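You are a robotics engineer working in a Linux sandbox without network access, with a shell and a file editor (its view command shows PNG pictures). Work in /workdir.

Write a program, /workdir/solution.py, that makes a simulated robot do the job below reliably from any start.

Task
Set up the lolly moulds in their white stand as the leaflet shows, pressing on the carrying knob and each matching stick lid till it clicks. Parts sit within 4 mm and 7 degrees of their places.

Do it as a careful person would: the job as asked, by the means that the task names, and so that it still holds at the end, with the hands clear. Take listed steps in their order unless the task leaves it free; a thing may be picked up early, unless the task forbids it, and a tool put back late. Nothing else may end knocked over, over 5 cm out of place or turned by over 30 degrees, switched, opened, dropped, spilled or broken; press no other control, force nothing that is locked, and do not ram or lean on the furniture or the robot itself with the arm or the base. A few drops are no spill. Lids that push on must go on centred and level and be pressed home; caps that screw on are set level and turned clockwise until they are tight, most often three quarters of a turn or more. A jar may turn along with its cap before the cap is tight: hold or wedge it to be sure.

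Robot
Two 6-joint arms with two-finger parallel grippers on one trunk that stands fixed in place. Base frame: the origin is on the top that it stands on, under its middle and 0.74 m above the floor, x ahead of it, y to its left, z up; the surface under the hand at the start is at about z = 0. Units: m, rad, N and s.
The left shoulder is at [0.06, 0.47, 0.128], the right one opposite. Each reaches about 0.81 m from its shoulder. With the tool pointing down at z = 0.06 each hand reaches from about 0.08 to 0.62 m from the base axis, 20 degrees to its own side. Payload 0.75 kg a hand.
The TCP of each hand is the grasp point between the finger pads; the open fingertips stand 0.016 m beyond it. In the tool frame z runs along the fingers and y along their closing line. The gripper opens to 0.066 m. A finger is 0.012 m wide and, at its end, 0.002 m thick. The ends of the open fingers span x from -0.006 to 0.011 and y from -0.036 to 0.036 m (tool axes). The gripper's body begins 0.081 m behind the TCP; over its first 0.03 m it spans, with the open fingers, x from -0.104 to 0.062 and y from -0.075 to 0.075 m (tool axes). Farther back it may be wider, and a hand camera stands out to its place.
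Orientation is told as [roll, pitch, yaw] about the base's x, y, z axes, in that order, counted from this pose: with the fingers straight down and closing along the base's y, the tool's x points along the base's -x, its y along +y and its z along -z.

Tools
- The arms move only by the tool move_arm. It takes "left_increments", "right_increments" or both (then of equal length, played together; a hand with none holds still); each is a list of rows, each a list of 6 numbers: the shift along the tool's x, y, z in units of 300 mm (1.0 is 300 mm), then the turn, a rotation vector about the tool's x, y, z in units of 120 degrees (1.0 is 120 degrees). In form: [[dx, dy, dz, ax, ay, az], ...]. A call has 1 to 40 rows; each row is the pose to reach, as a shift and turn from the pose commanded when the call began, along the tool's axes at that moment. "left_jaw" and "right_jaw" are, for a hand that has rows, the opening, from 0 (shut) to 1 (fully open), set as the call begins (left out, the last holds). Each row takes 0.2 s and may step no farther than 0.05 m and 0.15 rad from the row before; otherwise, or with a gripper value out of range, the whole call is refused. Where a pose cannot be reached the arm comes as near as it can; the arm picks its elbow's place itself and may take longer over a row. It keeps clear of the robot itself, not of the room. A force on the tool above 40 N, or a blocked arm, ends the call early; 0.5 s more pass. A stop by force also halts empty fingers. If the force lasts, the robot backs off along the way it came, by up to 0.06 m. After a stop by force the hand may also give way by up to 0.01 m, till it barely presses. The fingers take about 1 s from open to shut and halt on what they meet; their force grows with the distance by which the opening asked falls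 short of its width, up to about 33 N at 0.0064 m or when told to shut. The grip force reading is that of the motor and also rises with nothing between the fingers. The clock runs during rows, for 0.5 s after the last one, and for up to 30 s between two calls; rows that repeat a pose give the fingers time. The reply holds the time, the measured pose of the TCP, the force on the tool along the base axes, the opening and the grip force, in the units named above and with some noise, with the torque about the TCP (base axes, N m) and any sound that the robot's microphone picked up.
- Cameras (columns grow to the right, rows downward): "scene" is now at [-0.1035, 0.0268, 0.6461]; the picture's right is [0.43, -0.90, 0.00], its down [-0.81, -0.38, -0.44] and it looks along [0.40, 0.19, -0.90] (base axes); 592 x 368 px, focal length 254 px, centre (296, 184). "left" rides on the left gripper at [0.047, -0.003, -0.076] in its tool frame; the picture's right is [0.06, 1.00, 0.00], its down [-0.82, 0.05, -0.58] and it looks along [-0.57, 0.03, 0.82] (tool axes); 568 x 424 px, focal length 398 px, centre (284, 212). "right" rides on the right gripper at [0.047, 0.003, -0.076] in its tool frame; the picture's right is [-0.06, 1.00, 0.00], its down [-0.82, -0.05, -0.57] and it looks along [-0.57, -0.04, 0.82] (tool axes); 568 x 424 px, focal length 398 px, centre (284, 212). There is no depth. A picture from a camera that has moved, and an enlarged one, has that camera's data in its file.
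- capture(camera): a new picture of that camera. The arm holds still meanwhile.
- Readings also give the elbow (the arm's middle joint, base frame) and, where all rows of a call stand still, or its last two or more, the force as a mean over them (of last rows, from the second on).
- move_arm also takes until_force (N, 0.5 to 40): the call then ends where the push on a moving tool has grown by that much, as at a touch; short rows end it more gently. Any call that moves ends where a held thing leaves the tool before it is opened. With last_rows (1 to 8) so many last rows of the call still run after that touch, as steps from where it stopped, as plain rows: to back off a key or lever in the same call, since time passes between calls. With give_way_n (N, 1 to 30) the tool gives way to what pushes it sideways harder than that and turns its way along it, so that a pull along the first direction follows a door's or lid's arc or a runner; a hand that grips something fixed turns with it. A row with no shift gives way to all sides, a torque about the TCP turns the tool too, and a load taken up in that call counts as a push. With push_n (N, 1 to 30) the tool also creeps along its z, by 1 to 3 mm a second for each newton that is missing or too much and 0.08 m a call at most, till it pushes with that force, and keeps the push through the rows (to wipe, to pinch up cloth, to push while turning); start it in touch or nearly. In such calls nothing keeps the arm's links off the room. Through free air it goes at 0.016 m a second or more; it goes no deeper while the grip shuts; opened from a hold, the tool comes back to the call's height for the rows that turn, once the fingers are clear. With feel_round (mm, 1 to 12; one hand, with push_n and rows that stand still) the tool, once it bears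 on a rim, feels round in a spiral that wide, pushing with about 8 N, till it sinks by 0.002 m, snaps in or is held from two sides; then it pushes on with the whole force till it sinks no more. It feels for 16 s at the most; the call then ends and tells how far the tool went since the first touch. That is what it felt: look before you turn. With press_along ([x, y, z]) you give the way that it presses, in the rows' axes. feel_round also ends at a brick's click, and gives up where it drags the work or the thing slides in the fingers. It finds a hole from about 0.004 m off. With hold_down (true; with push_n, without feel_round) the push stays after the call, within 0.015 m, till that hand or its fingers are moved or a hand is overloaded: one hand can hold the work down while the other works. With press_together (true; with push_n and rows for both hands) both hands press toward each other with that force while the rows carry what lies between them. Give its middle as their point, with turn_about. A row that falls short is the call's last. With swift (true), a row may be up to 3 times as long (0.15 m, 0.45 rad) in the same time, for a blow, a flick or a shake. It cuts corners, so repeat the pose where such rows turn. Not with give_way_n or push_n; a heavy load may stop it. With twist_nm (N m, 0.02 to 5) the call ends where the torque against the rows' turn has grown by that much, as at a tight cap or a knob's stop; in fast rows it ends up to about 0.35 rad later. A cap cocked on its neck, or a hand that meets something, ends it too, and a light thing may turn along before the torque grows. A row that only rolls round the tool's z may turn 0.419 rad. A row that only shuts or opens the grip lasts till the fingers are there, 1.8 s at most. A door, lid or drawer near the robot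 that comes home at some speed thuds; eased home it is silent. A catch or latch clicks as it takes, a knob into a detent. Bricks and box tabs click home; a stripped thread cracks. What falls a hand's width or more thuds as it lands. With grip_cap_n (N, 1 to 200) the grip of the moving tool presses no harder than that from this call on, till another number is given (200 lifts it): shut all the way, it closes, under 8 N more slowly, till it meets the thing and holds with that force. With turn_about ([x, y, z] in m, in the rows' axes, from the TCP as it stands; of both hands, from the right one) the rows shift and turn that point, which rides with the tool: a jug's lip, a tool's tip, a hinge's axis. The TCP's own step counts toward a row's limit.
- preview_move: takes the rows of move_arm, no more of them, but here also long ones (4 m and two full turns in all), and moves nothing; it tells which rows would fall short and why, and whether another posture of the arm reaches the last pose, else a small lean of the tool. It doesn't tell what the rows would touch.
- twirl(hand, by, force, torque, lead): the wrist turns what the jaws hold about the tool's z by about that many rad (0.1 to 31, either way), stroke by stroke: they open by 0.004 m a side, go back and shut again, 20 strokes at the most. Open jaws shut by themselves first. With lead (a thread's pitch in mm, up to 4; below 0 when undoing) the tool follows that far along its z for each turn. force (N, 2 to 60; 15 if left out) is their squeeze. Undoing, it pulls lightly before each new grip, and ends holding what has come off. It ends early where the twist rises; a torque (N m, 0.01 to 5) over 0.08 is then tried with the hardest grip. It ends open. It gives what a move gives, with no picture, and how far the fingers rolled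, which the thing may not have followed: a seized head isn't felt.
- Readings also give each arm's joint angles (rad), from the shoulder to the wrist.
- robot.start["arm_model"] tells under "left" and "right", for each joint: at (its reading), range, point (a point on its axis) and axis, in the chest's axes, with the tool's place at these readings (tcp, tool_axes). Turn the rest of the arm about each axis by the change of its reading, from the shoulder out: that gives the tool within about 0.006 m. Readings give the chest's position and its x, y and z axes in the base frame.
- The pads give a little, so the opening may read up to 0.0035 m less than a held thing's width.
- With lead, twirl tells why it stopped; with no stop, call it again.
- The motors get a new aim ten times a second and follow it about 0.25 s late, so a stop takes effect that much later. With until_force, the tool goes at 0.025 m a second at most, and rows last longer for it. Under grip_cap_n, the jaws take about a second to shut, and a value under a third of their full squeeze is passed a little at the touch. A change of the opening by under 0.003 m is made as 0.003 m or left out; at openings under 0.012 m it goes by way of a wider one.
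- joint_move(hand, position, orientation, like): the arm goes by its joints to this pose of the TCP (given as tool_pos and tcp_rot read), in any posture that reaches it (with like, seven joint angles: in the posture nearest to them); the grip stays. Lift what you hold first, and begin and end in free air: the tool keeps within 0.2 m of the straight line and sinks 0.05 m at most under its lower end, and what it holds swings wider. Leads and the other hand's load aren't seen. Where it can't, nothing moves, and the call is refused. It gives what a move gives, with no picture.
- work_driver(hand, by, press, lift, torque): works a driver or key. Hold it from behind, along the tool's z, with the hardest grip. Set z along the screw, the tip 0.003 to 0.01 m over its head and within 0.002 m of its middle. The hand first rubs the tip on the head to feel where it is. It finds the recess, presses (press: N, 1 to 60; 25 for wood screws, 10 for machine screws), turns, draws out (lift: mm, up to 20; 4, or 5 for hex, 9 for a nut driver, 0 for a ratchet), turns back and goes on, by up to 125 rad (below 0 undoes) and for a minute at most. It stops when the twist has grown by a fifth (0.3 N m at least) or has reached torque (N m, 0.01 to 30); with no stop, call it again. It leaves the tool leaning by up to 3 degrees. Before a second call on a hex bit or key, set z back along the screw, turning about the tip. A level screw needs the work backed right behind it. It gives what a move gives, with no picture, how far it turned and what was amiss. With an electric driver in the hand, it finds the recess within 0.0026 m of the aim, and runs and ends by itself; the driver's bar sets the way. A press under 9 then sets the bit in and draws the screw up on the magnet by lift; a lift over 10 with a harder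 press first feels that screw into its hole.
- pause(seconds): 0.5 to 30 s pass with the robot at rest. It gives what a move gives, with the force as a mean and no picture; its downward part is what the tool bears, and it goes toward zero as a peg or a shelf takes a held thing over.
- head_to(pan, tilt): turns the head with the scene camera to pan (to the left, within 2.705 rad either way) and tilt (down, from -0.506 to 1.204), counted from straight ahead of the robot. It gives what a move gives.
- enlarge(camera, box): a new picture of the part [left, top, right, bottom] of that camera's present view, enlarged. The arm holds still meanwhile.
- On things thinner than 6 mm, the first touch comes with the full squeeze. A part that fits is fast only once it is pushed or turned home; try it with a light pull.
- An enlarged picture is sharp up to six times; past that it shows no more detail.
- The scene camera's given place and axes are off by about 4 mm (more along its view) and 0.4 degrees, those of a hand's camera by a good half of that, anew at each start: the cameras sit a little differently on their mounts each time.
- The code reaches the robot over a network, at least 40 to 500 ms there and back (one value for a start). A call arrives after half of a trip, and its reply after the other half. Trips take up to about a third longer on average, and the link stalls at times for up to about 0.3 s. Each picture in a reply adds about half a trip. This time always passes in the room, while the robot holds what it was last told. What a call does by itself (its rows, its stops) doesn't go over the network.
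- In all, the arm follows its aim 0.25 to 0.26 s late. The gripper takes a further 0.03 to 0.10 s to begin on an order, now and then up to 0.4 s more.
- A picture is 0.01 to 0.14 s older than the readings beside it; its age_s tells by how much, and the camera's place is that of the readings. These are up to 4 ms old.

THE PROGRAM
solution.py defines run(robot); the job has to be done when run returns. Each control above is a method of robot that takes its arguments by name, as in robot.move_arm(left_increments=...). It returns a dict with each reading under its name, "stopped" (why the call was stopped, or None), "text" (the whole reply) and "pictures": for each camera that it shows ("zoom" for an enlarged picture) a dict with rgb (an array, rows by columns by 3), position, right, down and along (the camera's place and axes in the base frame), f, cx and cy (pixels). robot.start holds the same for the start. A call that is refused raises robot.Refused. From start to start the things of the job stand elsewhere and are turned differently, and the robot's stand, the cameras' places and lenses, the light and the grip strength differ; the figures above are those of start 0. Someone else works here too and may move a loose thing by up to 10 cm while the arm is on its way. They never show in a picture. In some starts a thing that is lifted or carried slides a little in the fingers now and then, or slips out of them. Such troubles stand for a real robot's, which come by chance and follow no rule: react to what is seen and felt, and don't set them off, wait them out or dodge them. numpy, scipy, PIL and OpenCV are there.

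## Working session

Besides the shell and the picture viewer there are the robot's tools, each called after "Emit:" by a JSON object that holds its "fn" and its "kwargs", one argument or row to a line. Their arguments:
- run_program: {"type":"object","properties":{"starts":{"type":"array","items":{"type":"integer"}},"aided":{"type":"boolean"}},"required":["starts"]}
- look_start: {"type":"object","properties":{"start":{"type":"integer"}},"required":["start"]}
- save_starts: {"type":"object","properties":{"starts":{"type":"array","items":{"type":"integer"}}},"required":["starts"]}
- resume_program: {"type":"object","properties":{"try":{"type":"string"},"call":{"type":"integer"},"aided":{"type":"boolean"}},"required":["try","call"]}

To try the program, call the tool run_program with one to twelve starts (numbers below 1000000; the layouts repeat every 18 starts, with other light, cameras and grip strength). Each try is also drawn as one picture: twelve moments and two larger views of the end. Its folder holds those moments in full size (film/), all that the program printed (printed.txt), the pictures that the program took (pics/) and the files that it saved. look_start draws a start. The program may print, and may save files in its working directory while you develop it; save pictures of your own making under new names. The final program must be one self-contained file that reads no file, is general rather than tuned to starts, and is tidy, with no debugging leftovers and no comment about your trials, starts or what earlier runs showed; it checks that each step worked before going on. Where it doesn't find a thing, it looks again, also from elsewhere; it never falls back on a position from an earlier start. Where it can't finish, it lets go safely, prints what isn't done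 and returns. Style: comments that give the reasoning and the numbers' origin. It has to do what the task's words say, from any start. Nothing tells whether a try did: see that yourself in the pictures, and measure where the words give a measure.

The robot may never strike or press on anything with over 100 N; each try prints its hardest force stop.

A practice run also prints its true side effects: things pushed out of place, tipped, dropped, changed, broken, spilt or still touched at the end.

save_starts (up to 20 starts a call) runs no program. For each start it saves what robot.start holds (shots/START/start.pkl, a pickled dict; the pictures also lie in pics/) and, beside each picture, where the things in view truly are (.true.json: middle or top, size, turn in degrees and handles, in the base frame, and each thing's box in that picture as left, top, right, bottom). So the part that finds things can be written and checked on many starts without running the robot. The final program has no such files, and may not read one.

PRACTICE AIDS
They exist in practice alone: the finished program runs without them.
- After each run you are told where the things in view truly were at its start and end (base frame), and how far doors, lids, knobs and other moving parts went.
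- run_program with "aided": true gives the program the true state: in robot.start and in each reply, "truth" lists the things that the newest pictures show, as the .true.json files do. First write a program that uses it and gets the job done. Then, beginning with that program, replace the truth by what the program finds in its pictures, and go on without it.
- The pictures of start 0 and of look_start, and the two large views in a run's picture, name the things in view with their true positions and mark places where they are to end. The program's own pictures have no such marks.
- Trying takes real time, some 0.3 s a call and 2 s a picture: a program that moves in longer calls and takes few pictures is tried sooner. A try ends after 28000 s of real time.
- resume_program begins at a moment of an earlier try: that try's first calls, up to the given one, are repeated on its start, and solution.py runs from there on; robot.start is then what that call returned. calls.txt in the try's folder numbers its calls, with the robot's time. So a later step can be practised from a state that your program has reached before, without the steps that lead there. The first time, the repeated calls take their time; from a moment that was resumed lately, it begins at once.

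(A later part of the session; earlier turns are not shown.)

```bash
cd /workdir; cat src/p5_world.py
```

```text
# --------------------------------------------------------------------------------------
# Searching a picture for a part by its silhouette
# --------------------------------------------------------------------------------------

PITCH = 2 * MM  # the size of a pixel, at the part, in which silhouettes are compared


def covered(view, things, corner=(0, 0), size=None, scale=1.0):
    size = view.size if size is None else size
    mask = np.zeros((int(size[1]), int(size[0])), np.uint8)
    for thing in things:
        mask |= view.silhouette(thing.shape, thing.pose(), corner, size, scale)
    return mask


def grown(mask, pixels):
    return cv2.dilate(mask, np.ones((2 * pixels + 1,) * 2, np.uint8))


def surroundings(mask):
    """The band from 2 to 12 mm outside a silhouette."""
    return grown(mask, 6) - grown(mask, 1)


Support = collections.namedtuple("Support", "shown own mat around")


class Patch:
    """The picture round a point, at PITCH, as a map of where a colour speaks for a part (+1)
    and where the bare mat speaks against it (-1). What is covered or unseen says nothing."""

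    def __init__(self, view, colour, point, radius, covers):
        self.view, self.point = view, point
        self.scale = view.depth(point) / view.f / PITCH
        self.half = int(radius / PITCH)
        self.uv = view.project(point)
        self.corner = self.uv - self.half / self.scale
        self.size = (2 * self.half, 2 * self.half)
        grid = self.corner + (np.dstack(np.meshgrid(*[np.arange(2 * self.half)] * 2)) + 0.5) / self.scale
        own, mat = (sample(view.colour(name), grid) for name in (colour, "mat"))
        alike, unlike = (covered(view, [thing for thing in covers if (thing.colour == colour) == same],
                                 self.corner, self.size, self.scale) > 0 for same in (True, False))
        self.open = ((grid > 0) & (grid < view.size)).all(2) & ~alike & ~(unlike & (own < 0.5))
        self.own, self.mat = own * self.open, mat * self.open
        self.vote = 1.3 * self.own - 0.7 * self.mat - 0.3 * self.open.astype(np.float32)

    def support(self, shape, T):
        """The parts of the silhouette that show at all, that have the colour, and that are mat,
        and the part of its surroundings that has the colour too."""
        mask = self.view.silhouette(shape, T, self.corner, self.size, self.scale)
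        return Support(*(layer[where].sum() / max(where.sum(), 1) for layer, where in (
            (self.open, mask > 0), (self.own, mask > 0), (self.mat, mask > 0), (self.own, surroundings(mask) > 0))))

    def slide(self, shape, T):
        """The best place, on its level, for the shape turned as in T: score and pose."""
        mask = self.view.silhouette(shape, T, self.corner, self.size, self.scale)
        if not mask.any():
            return 0.0, T
        rim = surroundings(mask)
        x, y, w, h = cv2.boundingRect(rim | mask)
        inner, rim = (layer[y:y + h, x:x + w] / np.float32(max(layer.sum(), 1)) for layer in (mask, rim))
        # Where the colour runs on past the outline, the silhouette is only part of something.
        score = cv2.matchTemplate(self.vote, inner, cv2.TM_CCORR) - cv2.matchTemplate(self.own, rim, cv2.TM_CCORR)
        _, best, _, at = cv2.minMaxLoc(score)
        moved = self.view.on_level(self.uv + (np.array(at) - (x, y)) / self.scale, self.point[2])
        return best, shift(*(moved - self.point)) @ T


def candidates(view, shape, rests, colour, covers):
    """Rest poses whose silhouettes suit the picture, as (score, pose), best first. Silhouettes
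    change with the line of sight, so they are drawn anew for each cell that shows the colour."""
    cell = 0.06
    free = view.colour(colour) * (1 - grown(covered(view, [t for t in covers if t.colour == colour]), 2))
    rows, columns = np.nonzero(cv2.erode(free, np.ones((2, 2), np.uint8)) > 0.5)
    points = view.on_level(np.c_[columns, rows] + 0.5, 0.03)
    points = points[on_table(points)]
    cells, which = np.unique(np.round(points[:, :2] / cell), axis=0, return_inverse=True)
    found = []
    for k in range(len(cells)):
        inside = points[which.ravel() == k]
        if len(inside) * (view.depth(inside[0]) / view.f) ** 2 < (14 * MM) ** 2:
            continue
        patch = Patch(view, colour, inside.mean(0), shape.radius + 0.045, covers)
        if patch.mat.mean() < 0.1 or patch.own.sum() < 0.2 * (shape.radius / PITCH) ** 2:
            continue  # a wall or a leaflet, or too little of the colour
        trials = []
        for rest in rests:
            patch.point = view.on_level(patch.uv, carry(rest, shape.middle)[2])
            trials.append(patch.slide(shape, shift(*patch.point[:2], 0) @ rest))
        trials.sort(key=lambda trial: -trial[0])
        found += [(score, T) for score, T in trials[:8] if score > 0.25]
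    distinct = []
    for score, T in sorted(found, key=lambda trial: -trial[0]):
        if all(d > 0.012 or a > 25 * DEG for d, a in (apart(T, other) for _, other in distinct)):
            distinct.append((score, T))
    return distinct


# --------------------------------------------------------------------------------------
# The world: one Kalman filter over the joints' offsets, the cameras' mounts and the parts
# --------------------------------------------------------------------------------------

UNKNOWNS = 6 * 24  # two arms, three cameras, four fingers, the holder and fourteen parts


def lever(arm):
    """Takes a shift and turn at one point to those at a point that lies 'arm' from it."""
    return np.block([[np.eye(3), np.cross(arm, np.eye(3))], [np.zeros((3, 3)), np.eye(3)]])


def variance(place, angle, axes=np.eye(3)):
    """The covariance for these standard deviations (m, rad) along the given axes."""
    both = np.kron(np.eye(2), axes)
    return both @ np.diag(np.r_[np.broadcast_to(place, 3), np.broadcast_to(angle, 3)] ** 2) @ both.T


class Body:
    """Anything whose pose T, in the axes of its carrier, the filter estimates."""

    def __init__(self, world, T=LEVEL, carrier=None):
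        self.rows = slice(6 * len(world.bodies), 6 * len(world.bodies) + 6)
        self.T, self.carrier = T, carrier
        world.bodies.append(self)

    def pose(self):
        return self.T if self.carrier is None else self.carrier.pose() @ self.T

    def slope(self, point):
        """How each unknown shifts and turns the body, taken at a point that rides on it."""
        J, axes = np.zeros((6, UNKNOWNS)), np.eye(3)
        if self.carrier is not None:
            J, axes = self.carrier.slope(point), self.carrier.pose()[:3, :3]
        J[:, self.rows] = lever(point - self.pose()[:3, 3]) @ np.kron(np.eye(2), axes)
        return J

    def correct(self, step):
        self.T = nudged(self.T, step)


class Tool(Body):
    """The true tool: the joints stand where they read, plus offsets that stay all but constant."""

    def __init__(self, world, side):
        super().__init__(world)
        self.side, self.read, self.offset = side, np.zeros(6), np.zeros(6)

    def pose(self):
        return chain(self.side, self.read + self.offset)[0]

    def slope(self, point):
        J = np.zeros((6, UNKNOWNS))
        J[:, self.rows] = lever(point - self.pose()[:3, 3]) @ jacobian(self.side, self.read + self.offset)
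        return J

    def correct(self, step):
        self.offset = self.offset + step


class Thing(Body):
    """A part of the set, or a finger. T is None while its place isn't known."""

    def __init__(self, world, kind, colour, T=None, carrier=None):
        super().__init__(world, T, carrier)
        self.kind, self.shape, self.colour = kind, kind.shape, colour
        self.former = None  # its last known pose
        self.failed = []    # the (side, grip) of picks that went wrong
        self.steps = 0      # handovers and attempts to put it in since it was picked up
        self.missed = 0     # checks in a row that didn't show it in the hand
        self.layings = 0    # how often it has been laid down again

    def __str__(self):
        return f"{self.colour} {self.kind.name}"

    def middle(self):
        return carry(self.pose(), self.shape.middle)

    def placed(self):
        return self.T is not None and (not self.seated() or self.carrier.placed())

    def seated(self):
        return isinstance(self.carrier, Thing)

    def hue(self):
        return "pale " + self.colour if self.kind is mould_kind and self.carrier else self.colour

    def loose(self):
        return self.carrier is None and self.kind not in (stand_kind, holder_kind)

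    def correct(self, step):
        if self.T is not None:
            super().correct(step)

    def play(self):
        """How far it may have been shifted unnoticed, or can move in its seat, in its carrier's axes."""
        if self.kind.name == "finger":
            return np.zeros((6, 6))
        if self.seated() and self.kind is mould_kind:  # it can tip about the deck
            L = lever((FLOOR_Z - DECK_Z) * Z)
            return L @ variance(0.4 * MM, (1.2 * DEG, 1.6 * DEG, 0.7 * DEG)) @ L.T
        if self.seated():
            return variance(0.6 * MM, 0.9 * DEG)
        if self.carrier is not None:  # it can slide between the pads and swing about them
            L = lever(self.T[:3, 3])
            swing = (1.2, 7, 1.5) if self.kind is mould_kind else (3, 7, 5)  # flat walls lie square to them
            return L @ variance((4 * MM, 1 * MM, 4 * MM), np.array(swing) * DEG) @ L.T
        rise, tilt = self.kind.slack
        return variance((5 * MM, 5 * MM, rise), (tilt, tilt, 6 * DEG))


class Limb:
    """A hand or forearm, as something that hides things from the other cameras."""

    colour = "black"

    def __init__(self, shape, T):
        self.shape, self.T = shape, T

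    def pose(self):
        return self.T

    def middle(self):
        return carry(self.T, self.shape.middle)


def on_table(points):
    """The part of the top that the arms reach."""
    return (points[..., 0] > -0.06) & (points[..., 0] < 0.72) & (np.abs(points[..., 1]) < 0.68)


class World:
    def __init__(self, start):
        self.bodies, self.P = [], np.zeros((UNKNOWNS, UNKNOWNS))
        self.relief = Relief()
        self.tools, self.cameras, self.fingers, self.mounts = {}, {"scene": Body(self)}, {}, {}
        for side in SHOULDER:
            tool = self.tools[side] = Tool(self, side)
            self.mounts[side] = inv(read_pose(start, side)) @ camera_pose(start["pictures"][side])
            self.cameras[side] = Body(self, self.mounts[side], tool)
            self.fingers[side] = {s: Thing(self, Kind("finger", FINGERS[s]), "black", LEVEL, tool)
                                  for s in (1, -1)}
        self.stand, self.knob = Thing(self, stand_kind, "white"), Thing(self, knob_kind, "white")
        self.holder = Thing(self, holder_kind, "wood")
        self.things = [self.stand, self.holder, self.knob] + [
            Thing(self, kind, colour) for kind in (mould_kind, lid_kind)
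            for colour in ("teal", "yellow", "pink") for _ in range(2)]

    def doubt_all(self):
        """The errors that the robot's data give for its joints and cameras."""
        self.P[:] = 0
        for name, camera in self.cameras.items():
            size = 1.0 if name == "scene" else 0.6
            self.loosen(camera, size ** 2 * variance((4 * MM, 4 * MM, 6 * MM), 0.4 * DEG, camera.T[:3, :3]))
        for tool in self.tools.values():
            self.loosen(tool, np.diag(np.array([1, 1.5, 1.5, 2.5, 2.5, 3]) * DEG) ** 2)
        for thing in self.known():
            self.loosen(thing, thing.play() + variance((0.05, 0.05, 0), 0))

    def loosen(self, body, covariance):
        self.P[body.rows, body.rows] += covariance

    def drift(self, side):
        """The offsets differ by about 0.05 degrees from posture to posture."""
        self.loosen(self.tools[side], np.eye(6) * (0.05 * DEG) ** 2)

    def put(self, thing, T, carrier=None, covariance=None):
        """Starts a thing's estimate afresh at T (base frame; None if it is lost)."""
        thing.former = thing.pose() if thing.placed() else thing.former
        thing.T, thing.carrier = T if carrier is None else inv(carrier.pose()) @ T, carrier
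        self.P[thing.rows] = self.P[:, thing.rows] = 0
        self.loosen(thing, thing.play() if covariance is None else covariance)

    def known(self):
        return [thing for thing in self.things if thing.placed()]

    def enter(self, view):
        """Puts the arm of a hand's camera where it stood for this view, and the view where it truly was."""
        if view.name in self.tools:
            self.tools[view.name].read = view.read
            self.set_gap(view.name, view.gap)
        view.T = self.cameras[view.name].pose()

    def set_gap(self, side, gap):
        for s, finger in self.fingers[side].items():
            finger.T = shift(0, s * gap / 2, 0)

    def covers(self, view, thing=None, point=None):
        """What may hide the thing at the point (or anything) in this view."""
        others = self.known()
        for side, tool in self.tools.items():
            if side == view.name:
                others += self.fingers[side].values()
            elif view.live:
                q = tool.read + tool.offset
                T, points, _ = chain(side, q)
                others += [Limb(hand_shape(round(2 * self.fingers[side][1].T[1, 3], 3)), T),
                           Limb(FOREARM_SHAPE, pose(about_z(q[0]) @ about_y(q[1] + q[2]), points[2]))]
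        if thing is None:
            return others
        way, reach = unit(point - view.eye), thing.shape.radius + 0.01
        return [other for other in others if other is not thing
                and np.linalg.norm(np.cross(other.middle() - view.eye, way)) < other.shape.radius + reach]

    def support(self, view, thing, T):
        """As Patch.support, for the thing at T."""
        middle = carry(T, thing.shape.middle)
        if view.depth(middle) < 0.03:
            return Support(0, 0, 0, 0)
        covers = [other for other in self.covers(view, thing, middle)
                  if other.colour != thing.colour or view.depth(other.middle()) < view.depth(middle) + 0.02]
        return Patch(view, thing.colour, middle, 1.4 * thing.shape.radius, covers).support(thing.shape, T)

    def sight(self, view, thing):
        """Measures a known thing in a view and corrects everything by it. Gives the fit, or
        None if too little of the thing was found there."""
        T, middle = thing.pose(), thing.middle()
        if not view.shows(middle, -60):
            return None
        H = thing.slope(T[:3, 3]) - self.cameras[view.name].slope(T[:3, 3])
        # Even a perfect fit errs by a third of a pixel, and by what the shape leaves out. In
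        # the thing's apparent size, that is an error of depth.
        sideways, ray = 0.15 * MM + 0.3 * view.depth(middle) / view.f, middle - view.eye
        floor = variance(sideways, sideways / thing.shape.radius)
        floor[:3, :3] += np.outer(ray, ray) * (2 * sideways / thing.shape.radius) ** 2
        tight = H @ self.P @ H.T + floor
        # A seated part can't shift, and a glimpse from the head is too little to tell that a held one has.
        bound = thing.seated() or thing.carrier and view.name == "scene" and self.support(view, thing, T).shown < 0.5
        loose = tight + H[:, thing.rows] @ thing.play() @ H[:, thing.rows].T * (not bound)
        covers = self.covers(view, thing, middle)
        starts, least, across = [T], 0.45, view.T[:3, :2]
        doubt = np.sqrt(np.trace(across.T @ tight[:3, :3] @ across))
        if doubt > 5 * MM and thing.carrier is None and (view.live or view.name in self.tools):
            patch = Patch(view, thing.colour, middle, thing.shape.radius + 0.015 + 2.5 * doubt, covers)
            starts.append(patch.slide(thing.shape, T)[1])
            least = 0.45 if view.live else 0.75  # in the survey, such a match places the camera for all others
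        found = max((fit(view, thing.shape, start, thing.hue(), np.linalg.inv(loose), covers, about=T)
                     for start in starts), key=lambda found: found.share * found.seen)
        shown, own, mat, _ = self.support(view, thing, found.T)
        if found.seen < 0.04 or found.share < least or mat > 0.2 * shown or own < 0.4 * shown:
            return None

        # The fit was free to follow a thing that had shifted. If it agrees with the filter
        # (chi-square with six degrees of freedom), the thing is taken to have stayed.
        evidence = (np.linalg.inv(loose) + found.info) @ between(T, found.T)
        after = {stayed: np.linalg.inv(np.linalg.inv(S) + found.info)
                 for stayed, S in ((True, tight), (False, loose))}
        stayed = bool(evidence @ (after[False] - after[True]) @ evidence < 30)
        if not stayed:
            # It may also have strayed to a neighbour's edges, so a shift has to explain clearly more.
            held = fit(view, thing.shape, T, thing.hue(), np.linalg.inv(tight), covers)
            if held.share > found.share - 0.12:
                found, stayed = held, True
                evidence = (np.linalg.inv(tight) + found.info) @ between(T, found.T)
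                after[True] = np.linalg.inv(np.linalg.inv(tight) + found.info)
            else:
                self.loosen(thing, thing.play())
        before = tight if stayed else loose
        gain = self.P @ H.T @ np.linalg.inv(before)
        step = gain @ after[stayed] @ evidence
        self.P -= gain @ (before - after[stayed]) @ gain.T
        for body in self.bodies:
            body.correct(step[body.rows])
        view.T = self.cameras[view.name].pose()
        return found

    def observe(self, view, things):
        """Sights the things, those first that show best, and gives the fits by thing."""
        self.enter(view)
        order = sorted(things, key=lambda thing: (thing.seated(), np.linalg.norm(
            view.project(thing.middle()) - view.size * (0.5, 0.3)) / thing.shape.radius))
        fits = {thing: self.sight(view, thing) for thing in order}
        return {thing: found for thing, found in fits.items() if found}

    def refutes(self, view, thing):
        """Does the view show the bare mat where the thing should be?"""
        shown, own, mat, _ = self.support(view, thing, thing.pose())
        return mat > 0.12 and mat > 0.35 * shown and mat > own

    def regain(self, views, thing):
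        """Seeks a held part that has slid or swung between the pads, in views from different
        sides, since glare or a finger can mislead in any one. True if it has been found to have."""
        tool, votes, covers = thing.carrier.pose(), {}, {}
        for view in views:
            self.enter(view)
            covers[view] = [other for other in self.covers(view) if other is not thing]
            patch = Patch(view, thing.colour, tool[:3, 3], thing.shape.radius + 0.05, covers[view])
            votes[patch] = 2 * patch.own - patch.open

        def agreement(T):
            """The area (m2) of the silhouettes that has the part's colour, less that which hasn't."""
            return sum((vote * patch.view.silhouette(thing.shape, T, patch.corner, patch.size, patch.scale)).sum()
                       for patch, vote in votes.items()) * PITCH ** 2

        def fitted(T, prior):
            fits = []
            for view in views:
                fits.append(fit(view, thing.shape, T, thing.hue(), prior + sum(f.info for f in fits), covers[view]))
                T = fits[-1].T
            share = np.average([f.share for f in fits], weights=[0.01 + f.seen / max(f.share, 0.1) for f in fits])
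            return share + agreement(T) / area, share, sum(f.seen for f in fits), T

        trials = [tool @ shift(x, 0, z) @ turn(Y, swing * DEG) @ thing.T @ turn(Z, roll * DEG)
                  for x, z in box((-8, 0, 8), (-14, -7, 0, 7, 14), [0])[:, :2] * MM for swing in range(-108, 109, 9)
                  for roll in ((0, -24, 24) if thing.kind is lid_kind else (0,))]
        trials.sort(key=agreement)
        area, axes = max(agreement(trials[-1]), (15 * MM) ** 2), np.kron(np.eye(2), tool[:3, :3])
        tight = variance(1 * MM, 1 * DEG)
        loose = np.linalg.inv(axes @ thing.play() @ axes.T + tight)
        # A change has to explain clearly more than none. A large one has to explain more than a small
        # one, and match half a part's outline (0.16 m): a few scraps of edge will fit anything.
        stayed, near = fitted(thing.pose(), np.linalg.inv(tight)), fitted(thing.pose(), loose)
        far = max((fitted(T, loose) for T in trials[-6:]), key=lambda found: found[0])
        score, share, _, T = far if far[0] > near[0] + 0.1 and far[2] > 0.16 else near
        if share < 0.55 or score < stayed[0] + 0.1:
            return False
        self.put(thing, T, thing.carrier)
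        for view in views:
            self.observe(view, [thing])
        return True

    def search(self, view, others=(), rare=False):
        """Looks in a view for the things whose places aren't known. The other views must
        not refute a find; that rules out the pictures of parts on the leaflet."""
        self.enter(view)
        for (kind, colour), alike in itertools.groupby(self.things, lambda t: (t.kind, t.colour)):
            lost = [thing for thing in alike if thing.T is None]
            if not lost:
                continue
            finds, thing, prior = [], lost[0], np.linalg.inv(lost[0].play())
            rests = kind.rests + (kind.rare_rests if rare else [])
            for _, T in candidates(view, kind.shape, rests, colour, self.covers(view))[:10]:
                if thing is self.stand and thing.former is not None and T[:3, 0] @ thing.former[:3, 0] < 0:
                    T = T @ turn(Z, np.pi)
                thing.T = T  # for the moment, so that what it carries counts as cover
                found = fit(view, kind.shape, T, colour, prior, self.covers(view, thing, thing.middle()))
                shown, own, mat, around = self.support(view, thing, found.T)
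                thing.T = None
                if (found.share > 0.55 and shown > 0.4 and own > 0.6 * shown and mat < 0.12 * shown
                        and around < (0.18 if kind is knob_kind else 0.4)):
                    finds.append(found)
            for found in sorted(finds, key=lambda f: -f.share * f.seen):
                if lost and self.plausible(lost[0], found.T, view, others):
                    self.put(lost.pop(0), found.T)

    def plausible(self, thing, T, view, others):
        inner = carry(T, np.array([corners.mean(0) for corners in thing.shape.corners]))
        if any(other.shape.distance(carry(inv(other.pose()), inner)).min() < 1 * MM
               for other in self.known() if other is not self.holder):
            return False
        if any(LEAFLET.blocks(carry(inv(L), view.eye), carry(inv(L), inner)).all() for L in self.relief.leaflets):
            return False
        against = False
        for other in others:
            self.enter(other)
            shown, _, mat, _ = self.support(other, thing, T)
            against |= mat > 0.15 and mat > 0.4 * shown
        self.enter(view)
        return not against

    def calibrate(self, views):
        """The filter is linearised where it stands, at first some degrees off, so the survey
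        is gone through twice."""
        for _ in range(2):
            self.doubt_all()
            for view in views:
                if view.name in self.tools:
                    self.drift(view.name)
                    self.observe(view, self.fingers[view.name].values())
                fits = self.observe(view, self.known())
                self.observe(view, [thing for thing in self.known() if thing not in fits])
```

```bash
cd /workdir; cat src/p4_kin.py src/p6_space.py
```

```text
# --------------------------------------------------------------------------------------
# Arm kinematics. Lengths and ranges are those of robot.start["arm_model"]; the six angles
# are waist, shoulder, elbow, forearm roll, wrist pitch, tool roll, all right-handed.
# --------------------------------------------------------------------------------------

SHOULDER = {"left": np.array([0.06, 0.47, 0.128]), "right": np.array([0.06, -0.47, 0.128])}
OTHER = {"left": "right", "right": "left"}
UPPER_ARM, FOREARM, WRIST_TO_TCP = np.array([0.06, 0, 0.30]), 0.30, 0.20
LOWEST = np.array([-3.054, -1.815, 0.035, -3.054, -1.832, -3.054])
HIGHEST = np.array([3.054, 1.221, 3.106, 3.054, 2.199, 3.054])
TOOL_DOWN = np.diag([-1.0, 1.0, -1.0])


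def about_y(a):
    c, s = np.cos(a), np.sin(a)
    return np.array([[c, 0, s], [0, 1, 0], [-s, 0, c]])


def about_z(a):
    c, s = np.cos(a), np.sin(a)
    return np.array([[c, -s, 0], [s, c, 0], [0, 0, 1]])


def chain(side, q):
    """The tool's pose, and a point and the direction of each joint's axis."""
    waist = about_z(q[0])
    elbow = SHOULDER[side] + waist @ about_y(q[1]) @ UPPER_ARM
    forearm = waist @ about_y(q[1] + q[2])
    wrist = elbow + FOREARM * forearm[:, 2]
    hand = forearm @ about_z(q[3]) @ about_y(q[4])
    tool = pose(hand @ about_z(q[5]), wrist + WRIST_TO_TCP * hand[:, 2])
    return (tool, np.array([SHOULDER[side], SHOULDER[side], elbow, wrist, wrist, wrist]),
            np.array([Z, waist[:, 1], waist[:, 1], forearm[:, 2], hand[:, 1], hand[:, 2]]))


def jacobian(side, q):
    tool, points, axes = chain(side, q)
    return np.vstack([np.cross(axes, tool[:3, 3] - points).T, axes.T])


def solve_arm(side, T):
    """The angles for a tool pose, facing it with the elbow up and the wrist bent downwards
    (the one posture that this program uses), or None if it is too far or too near."""
    wrist = T[:3, 3] - WRIST_TO_TCP * T[:3, 2] - SHOULDER[side]
    upper, span = np.hypot(UPPER_ARM[0], UPPER_ARM[2]), np.sqrt(wrist @ wrist)
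    cosine = (span ** 2 - upper ** 2 - FOREARM ** 2) / (2 * upper * FOREARM)
    if abs(cosine) > 1.02:  # a straight arm may read a millimetre or two longer than it is
        return None
    cosine = np.clip(cosine, -1, 1)
    bend, offset = np.arccos(cosine), np.arctan2(UPPER_ARM[0], UPPER_ARM[2])
    waist = np.arctan2(wrist[1], wrist[0])
    shoulder = (np.arctan2(np.hypot(wrist[0], wrist[1]), wrist[2]) - offset
                - np.arctan2(FOREARM * np.sin(bend), upper + FOREARM * cosine))
    R = (about_z(waist) @ about_y(shoulder + bend + offset)).T @ T[:3, :3]
    return np.array([waist, shoulder, bend + offset, np.arctan2(R[1, 2], R[0, 2]),
                     np.arccos(np.clip(R[2, 2], -1, 1)), np.arctan2(R[2, 1], -R[2, 0])])


def read_pose(reply, side):
    turned = Rotation.from_euler("xyz", reply[side + "_tcp_rot"]).as_matrix()
    return pose(turned @ TOOL_DOWN, reply[side + "_tool_pos"])


# --------------------------------------------------------------------------------------
# Free space: the known things by their shapes, all else by a relief carved from pictures
# --------------------------------------------------------------------------------------

def find_leaflets(view, covers):
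    """The poses of the folded leaflets. A leaflet is where paper hides the mat, so its outline
    is tried all over the back of the top, in a small copy of the picture, and then fitted."""
    scale = 0.25
    grid = (np.dstack(np.meshgrid(*[np.arange(n) for n in (view.size * scale).astype(int)])) + 0.5) / scale
    floor = view.on_level(grid, 0.0)
    counts = (floor[..., :2] < (0.68, 0.65)).all(2) & (covered(view, covers, scale=scale, size=grid.shape[1::-1]) == 0)
    vote = (sample(view.colour("white"), grid) - 2 * sample(view.colour("mat"), grid)) * counts
    corners = np.vstack(LEAFLET.corners)

    def outline(x, y, yaw):
        uv = view.project(corners @ about_z(yaw).T + (x, y, 0)) * scale - 0.5
        hull = cv2.convexHull((uv * 16).astype(np.int32))
        return cv2.fillConvexPoly(np.zeros(vote.shape, np.uint8), hull, 1, shift=4)

    def score(place):
        return cv2.sumElems(cv2.bitwise_and(vote, vote, mask=outline(*place)))[0]

    found = []
    for _ in range(2):
        best = max(itertools.product(np.arange(0.45, 0.76, 0.03), np.arange(-0.9, 0.6, 0.04),
                                     np.arange(-40, 41, 20) * DEG), key=score)
        for step in (0.03, 0.02, 0.01, 0.01, 0.005, 0.003):
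            best = max(best + box(*[(-step, 0, step)] * 3) * (1, 1, 5), key=score)
        if score(best) * (view.depth(np.r_[best[:2], 0]) / view.f / scale) ** 2 < 0.1 ** 2:
            break
        vote *= 1 - grown(outline(*best), 2)
        T = shift(*best[:2], 0) @ turn(Z, best[2])
        prior = np.linalg.inv(variance((5 * MM, 5 * MM, 0.1 * MM), (0.1 * DEG, 0.1 * DEG, 2 * DEG)))
        found.append(fit(view, LEAFLET, T, "white", prior, covers).T)
    return found


def find_walls(view):
    """How far the mat runs ahead and to the left: walls stand along those two edges."""
    rows, columns = np.nonzero(cv2.erode(view.colour("mat"), np.ones((3, 3), np.uint8)) > 0.5)
    x, y, _ = view.on_level(np.c_[columns, rows] + 0.5, 0.0).T
    edges = []
    for along in (x[y > 0.25], y[x > 0.2]):
        counts, limits = np.histogram(along, np.arange(0.4, 0.9, 0.005))
        edges.append(limits[1:][counts > 0.2 * counts.max()].max())
    return edges


class Relief:
    """Heights of all that the filter doesn't follow: leaflets, the other set, the arms' feet. A
    spot counts as built over up to the lowest point above it through which the mat was seen."""

    CELL, CORNER, CELLS = 4 * MM, np.array([-0.44, -0.76]), (296, 380)
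    TALLEST = 0.27  # the leaflets are the tallest things on the top
    RADII = np.array([0, 4, 8, 12, 20, 28, 40, 52]) * MM

    def __init__(self):
        self.carved = np.full(self.CELLS, self.TALLEST, np.float32)
        self.leaflets, self.walls, self.heights = [], None, None

    def cell_of(self, points):
        return ((points[..., :2] - self.CORNER) / self.CELL).astype(int).clip(0, np.array(self.CELLS) - 1)

    def carve(self, view, things):
        open_ = (view.colour("mat") > 0.5).astype(np.uint8)
        for thing in things:
            own = (view.colour(thing.colour) > 0.5).astype(np.uint8)
            open_ |= grown(covered(view, [thing]), 4) & grown(own, 6)
        open_ = 1 - grown(1 - open_, 2)  # stray pixels must not bore holes
        camera = np.array([[view.f, 0, view.centre[0] - 0.5], [0, view.f, view.centre[1] - 0.5], [0, 0, 1]])
        for z in np.arange(0, min(self.TALLEST, view.eye[2] - 0.03), 0.006):
            origin = np.r_[self.CORNER + self.CELL / 2, z] - view.eye
            warp = camera @ view.T[:3, :3].T @ np.c_[self.CELL * Y, self.CELL * X, origin]
            seen = cv2.warpPerspective(open_, warp, self.CELLS[::-1], flags=cv2.WARP_INVERSE_MAP)
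            self.carved[(seen > 0) & (self.carved > z)] = z
        for thing in things:
            footprint = np.zeros(self.CELLS, np.uint8)
            for corners in thing.shape.corners if thing.carrier is None else ():
                cells = self.cell_of(carry(thing.pose(), corners))[:, ::-1].astype(np.int32)
                cv2.fillConvexPoly(footprint, cv2.convexHull(cells), 1)
            self.carved[grown(footprint, 1) > 0] = 0
        self.heights = None

    def build(self):
        """The heights, widened by each of the RADII."""
        height = cv2.morphologyEx(self.carved, cv2.MORPH_OPEN, np.ones((3, 3), np.uint8))
        x, y = (self.CORNER[k] + (np.indices(self.CELLS)[k] + 0.5) * self.CELL for k in (0, 1))
        for T in self.leaflets:  # the mat shows under them, so carving can't tell their height
            u, v, _ = carry(inv(T), np.dstack([x, y, 0 * x])).transpose(2, 0, 1)
            under = (np.abs(u) < LEAFLET.half[0] + 0.015) & (np.abs(v) < LEAFLET.half[1] + 4 * MM)
            height[under] = np.interp(u + 3 * MM, *(LEAFLET_SECTION.T * MM))[under]
        for shoulder in SHOULDER.values():  # an arm hides the mat round its own foot
            away = np.hypot(x - shoulder[0], y - shoulder[1])
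            height = np.where(away < 0.06, 0.16, np.where(away < 0.2, np.minimum(height, 0.025), height))
        height[np.hypot(x + 0.05, y) < 0.03] = 2  # the head's pole
        height[(x > self.walls[0]) | (y > self.walls[1]) | (y < -0.74)] = 2
        height[height <= 0] = -1
        discs = [cv2.getStructuringElement(cv2.MORPH_ELLIPSE, (2 * round(r / self.CELL) + 1,) * 2)
                 for r in self.RADII]
        self.heights = np.dstack([cv2.dilate(height, disc) + r / 2 for disc, r in zip(discs, self.RADII)])

    def clearance(self, points):
        if self.heights is None:
            self.build()
        i, j = self.cell_of(points).T
        clear = (points[:, 2:] > self.heights[i, j]).all(0).sum()
        return self.RADII[clear - 1] + self.CELL / 2 if clear else -self.CELL


ROOMY = 20 * MM        # more clearance than this is of no further worth
LINK_RADIUS, CORNER_RADIUS = 35 * MM, 48 * MM


def clearance(world, points, ignore=(), radius=0.0):
    """How far balls round the points keep from everything that isn't ignored."""
    least = min(world.relief.clearance(points), ROOMY + radius)
    low, high = points.min(0) - least, points.max(0) + least
    for thing in world.known():
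        if thing not in ignore:
            T = thing.pose()
            middle = carry(T, thing.shape.middle)
            if np.linalg.norm(middle - middle.clip(low, high)) < thing.shape.radius:
                least = thing.shape.clearance(T, points, least)
    return least - radius


def wall_room(world, side, q):
    """The upper arm is shaped like an L, and its corner is what comes near the wall."""
    corner = SHOULDER[side] + about_z(q[0]) @ about_y(q[1]) @ (UPPER_ARM * Z)
    return world.relief.walls[1] - corner[1] - CORNER_RADIUS


def arm_clearance(world, side, q, gap, ignore=()):
    tool, (_, _, elbow, wrist, _, _), _ = chain(side, q)
    points = carry(tool, hand_points(round(gap, 3)))
    # Fingertips have to go close to the top, whose height is well known: that gap counts threefold.
    return min(clearance(world, points, ignore), 3 * points[:, 2].min(), wall_room(world, side, q),
               clearance(world, np.linspace(elbow, wrist, 10), ignore, LINK_RADIUS))


def reach(side, T):
    """The angles for a tool pose, if they leave room for the joints' offsets and for corrections.
    A straight elbow or wrist, or a wrist over the waist's axis, would make the joints whirl."""
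    q = solve_arm(side, T)
    if q is None or q[2] < 0.55 or q[4] < 0.2 or (q < LOWEST + 0.12).any() or (q > HIGHEST - 0.12).any():
        return None
    return q if np.linalg.norm((back(T, WRIST_TO_TCP)[:3, 3] - SHOULDER[side])[:2]) > 0.09 else None


def back(T, distance):
    """The tool pose T, drawn back along the fingers."""
    return T @ shift(0, 0, -distance)


def straight(side, A, B, step=0.02):
    """The angles along a straight way from tool pose A (left out) to B, or None."""
    move = between(A, B)
    count = int(max(np.linalg.norm(move[:3]) / step, np.linalg.norm(move[3:]) / (4 * step))) + 1
    way = [reach(side, nudged(A, move * k / count)) for k in range(count + 1)]
    if any(q is None for q in way) or np.abs(np.diff(way, axis=0)).max() > 1.0:
        return None
    return way[1:]


def drawn_in(q):
    """The arm held high and close, clear of all on the top, facing the way that it does in q."""
    return np.array([q[0], -0.15, 1.25, 0, np.pi - 1.1, q[5]])


def raised(side, q, height=0.07):
    """The tool straight above its place in q or, if that is out of reach, swung up by the shoulder."""
    T = chain(side, q)[0]
    above = reach(side, shift(0, 0, height) @ T)
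    if above is not None and np.abs(above - q).max() < 1:
        return above
    swung = q[1] - height / np.linalg.norm((T[:3, 3] - SHOULDER[side])[:2])
    return np.r_[q[0], max(swung, min(q[1], -0.2)), q[2:]]  # no farther back, or the wrist nears the waist's axis


def route(world, side, start, goal, gap):
    """Joint waypoints from start to goal: the shortest of a few ways that keeps the arm and
    what it holds clear, or else the one that keeps clearest."""
    held = [thing for thing in world.known() if thing.carrier is world.tools[side]]
    load = np.vstack([carry(thing.T, thing.kind.skin) for thing in held] + [np.zeros((1, 3))])
    other = world.tools[OTHER[side]].pose()

    def free(q):
        T = chain(side, q)[0]
        return min(arm_clearance(world, side, q, gap, held), clearance(world, carry(T, load), held),
                   hand_shape(FULL_GAP).clearance(other, carry(T, np.vstack([load, hand_points(FULL_GAP)])), ROOMY))

    def leg(a, b):
        count = int(max(apart(chain(side, a)[0], chain(side, b)[0])[0] / 0.025, np.abs(b - a).max() / 0.12)) + 1
        return min(free(a + (b - a) * k / count) for k in range(1, count + 1))

    wanted = min(ROOMY, free(start), free(goal)) - 1 * MM
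    (up_a, top_a, in_a), (up_b, top_b, in_b) = ((raised(side, q), raised(side, q, 0.15), drawn_in(q))
                                                for q in (start, goal))
    best = None
    for vias in ([], [up_b], [up_a], [up_a, up_b], [top_a, top_b], [in_b, up_b], [up_a, in_a], [in_a, in_b],
                 [up_a, in_a, in_b, up_b], [top_a, in_a, in_b, top_b]):
        way = [start] + vias + [goal]
        room = min(leg(a, b) for a, b in zip(way, way[1:]))
        if best is None or room > best[0]:
            best = room, way[1:]
        if room >= wanted:
            break
    return best[1]


def vantages(world, side, point, distance, yaw):
    """Angles from which the hand's camera sees the point above its fingers, the best first:
    nearly from above, and turned by about this yaw."""
    outward = np.arctan2(*(point - SHOULDER[side])[1::-1])
    camera, found = world.cameras[side].T, []
    ray = camera[:3, :3] @ unit(np.array([0, -0.2, 1]))
    for turned, tilt in itertools.product(np.arange(-150, 151, 30) * DEG, np.array([-20, 0, 20, 40]) * DEG):
        R = about_z(outward) @ about_y(-tilt) @ about_z(turned) @ TOOL_DOWN
        q = reach(side, pose(R, point - R @ (camera[:3, 3] + distance * ray)))
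        slant = angle_between(R @ ray, -Z)
        if q is not None and slant < 55 * DEG:
            found.append((slant + abs(turned - yaw), q))
    for _, q in sorted(found, key=lambda pair: pair[0]):
        if arm_clearance(world, side, q, FULL_GAP) > 0.015:
            yield q
```

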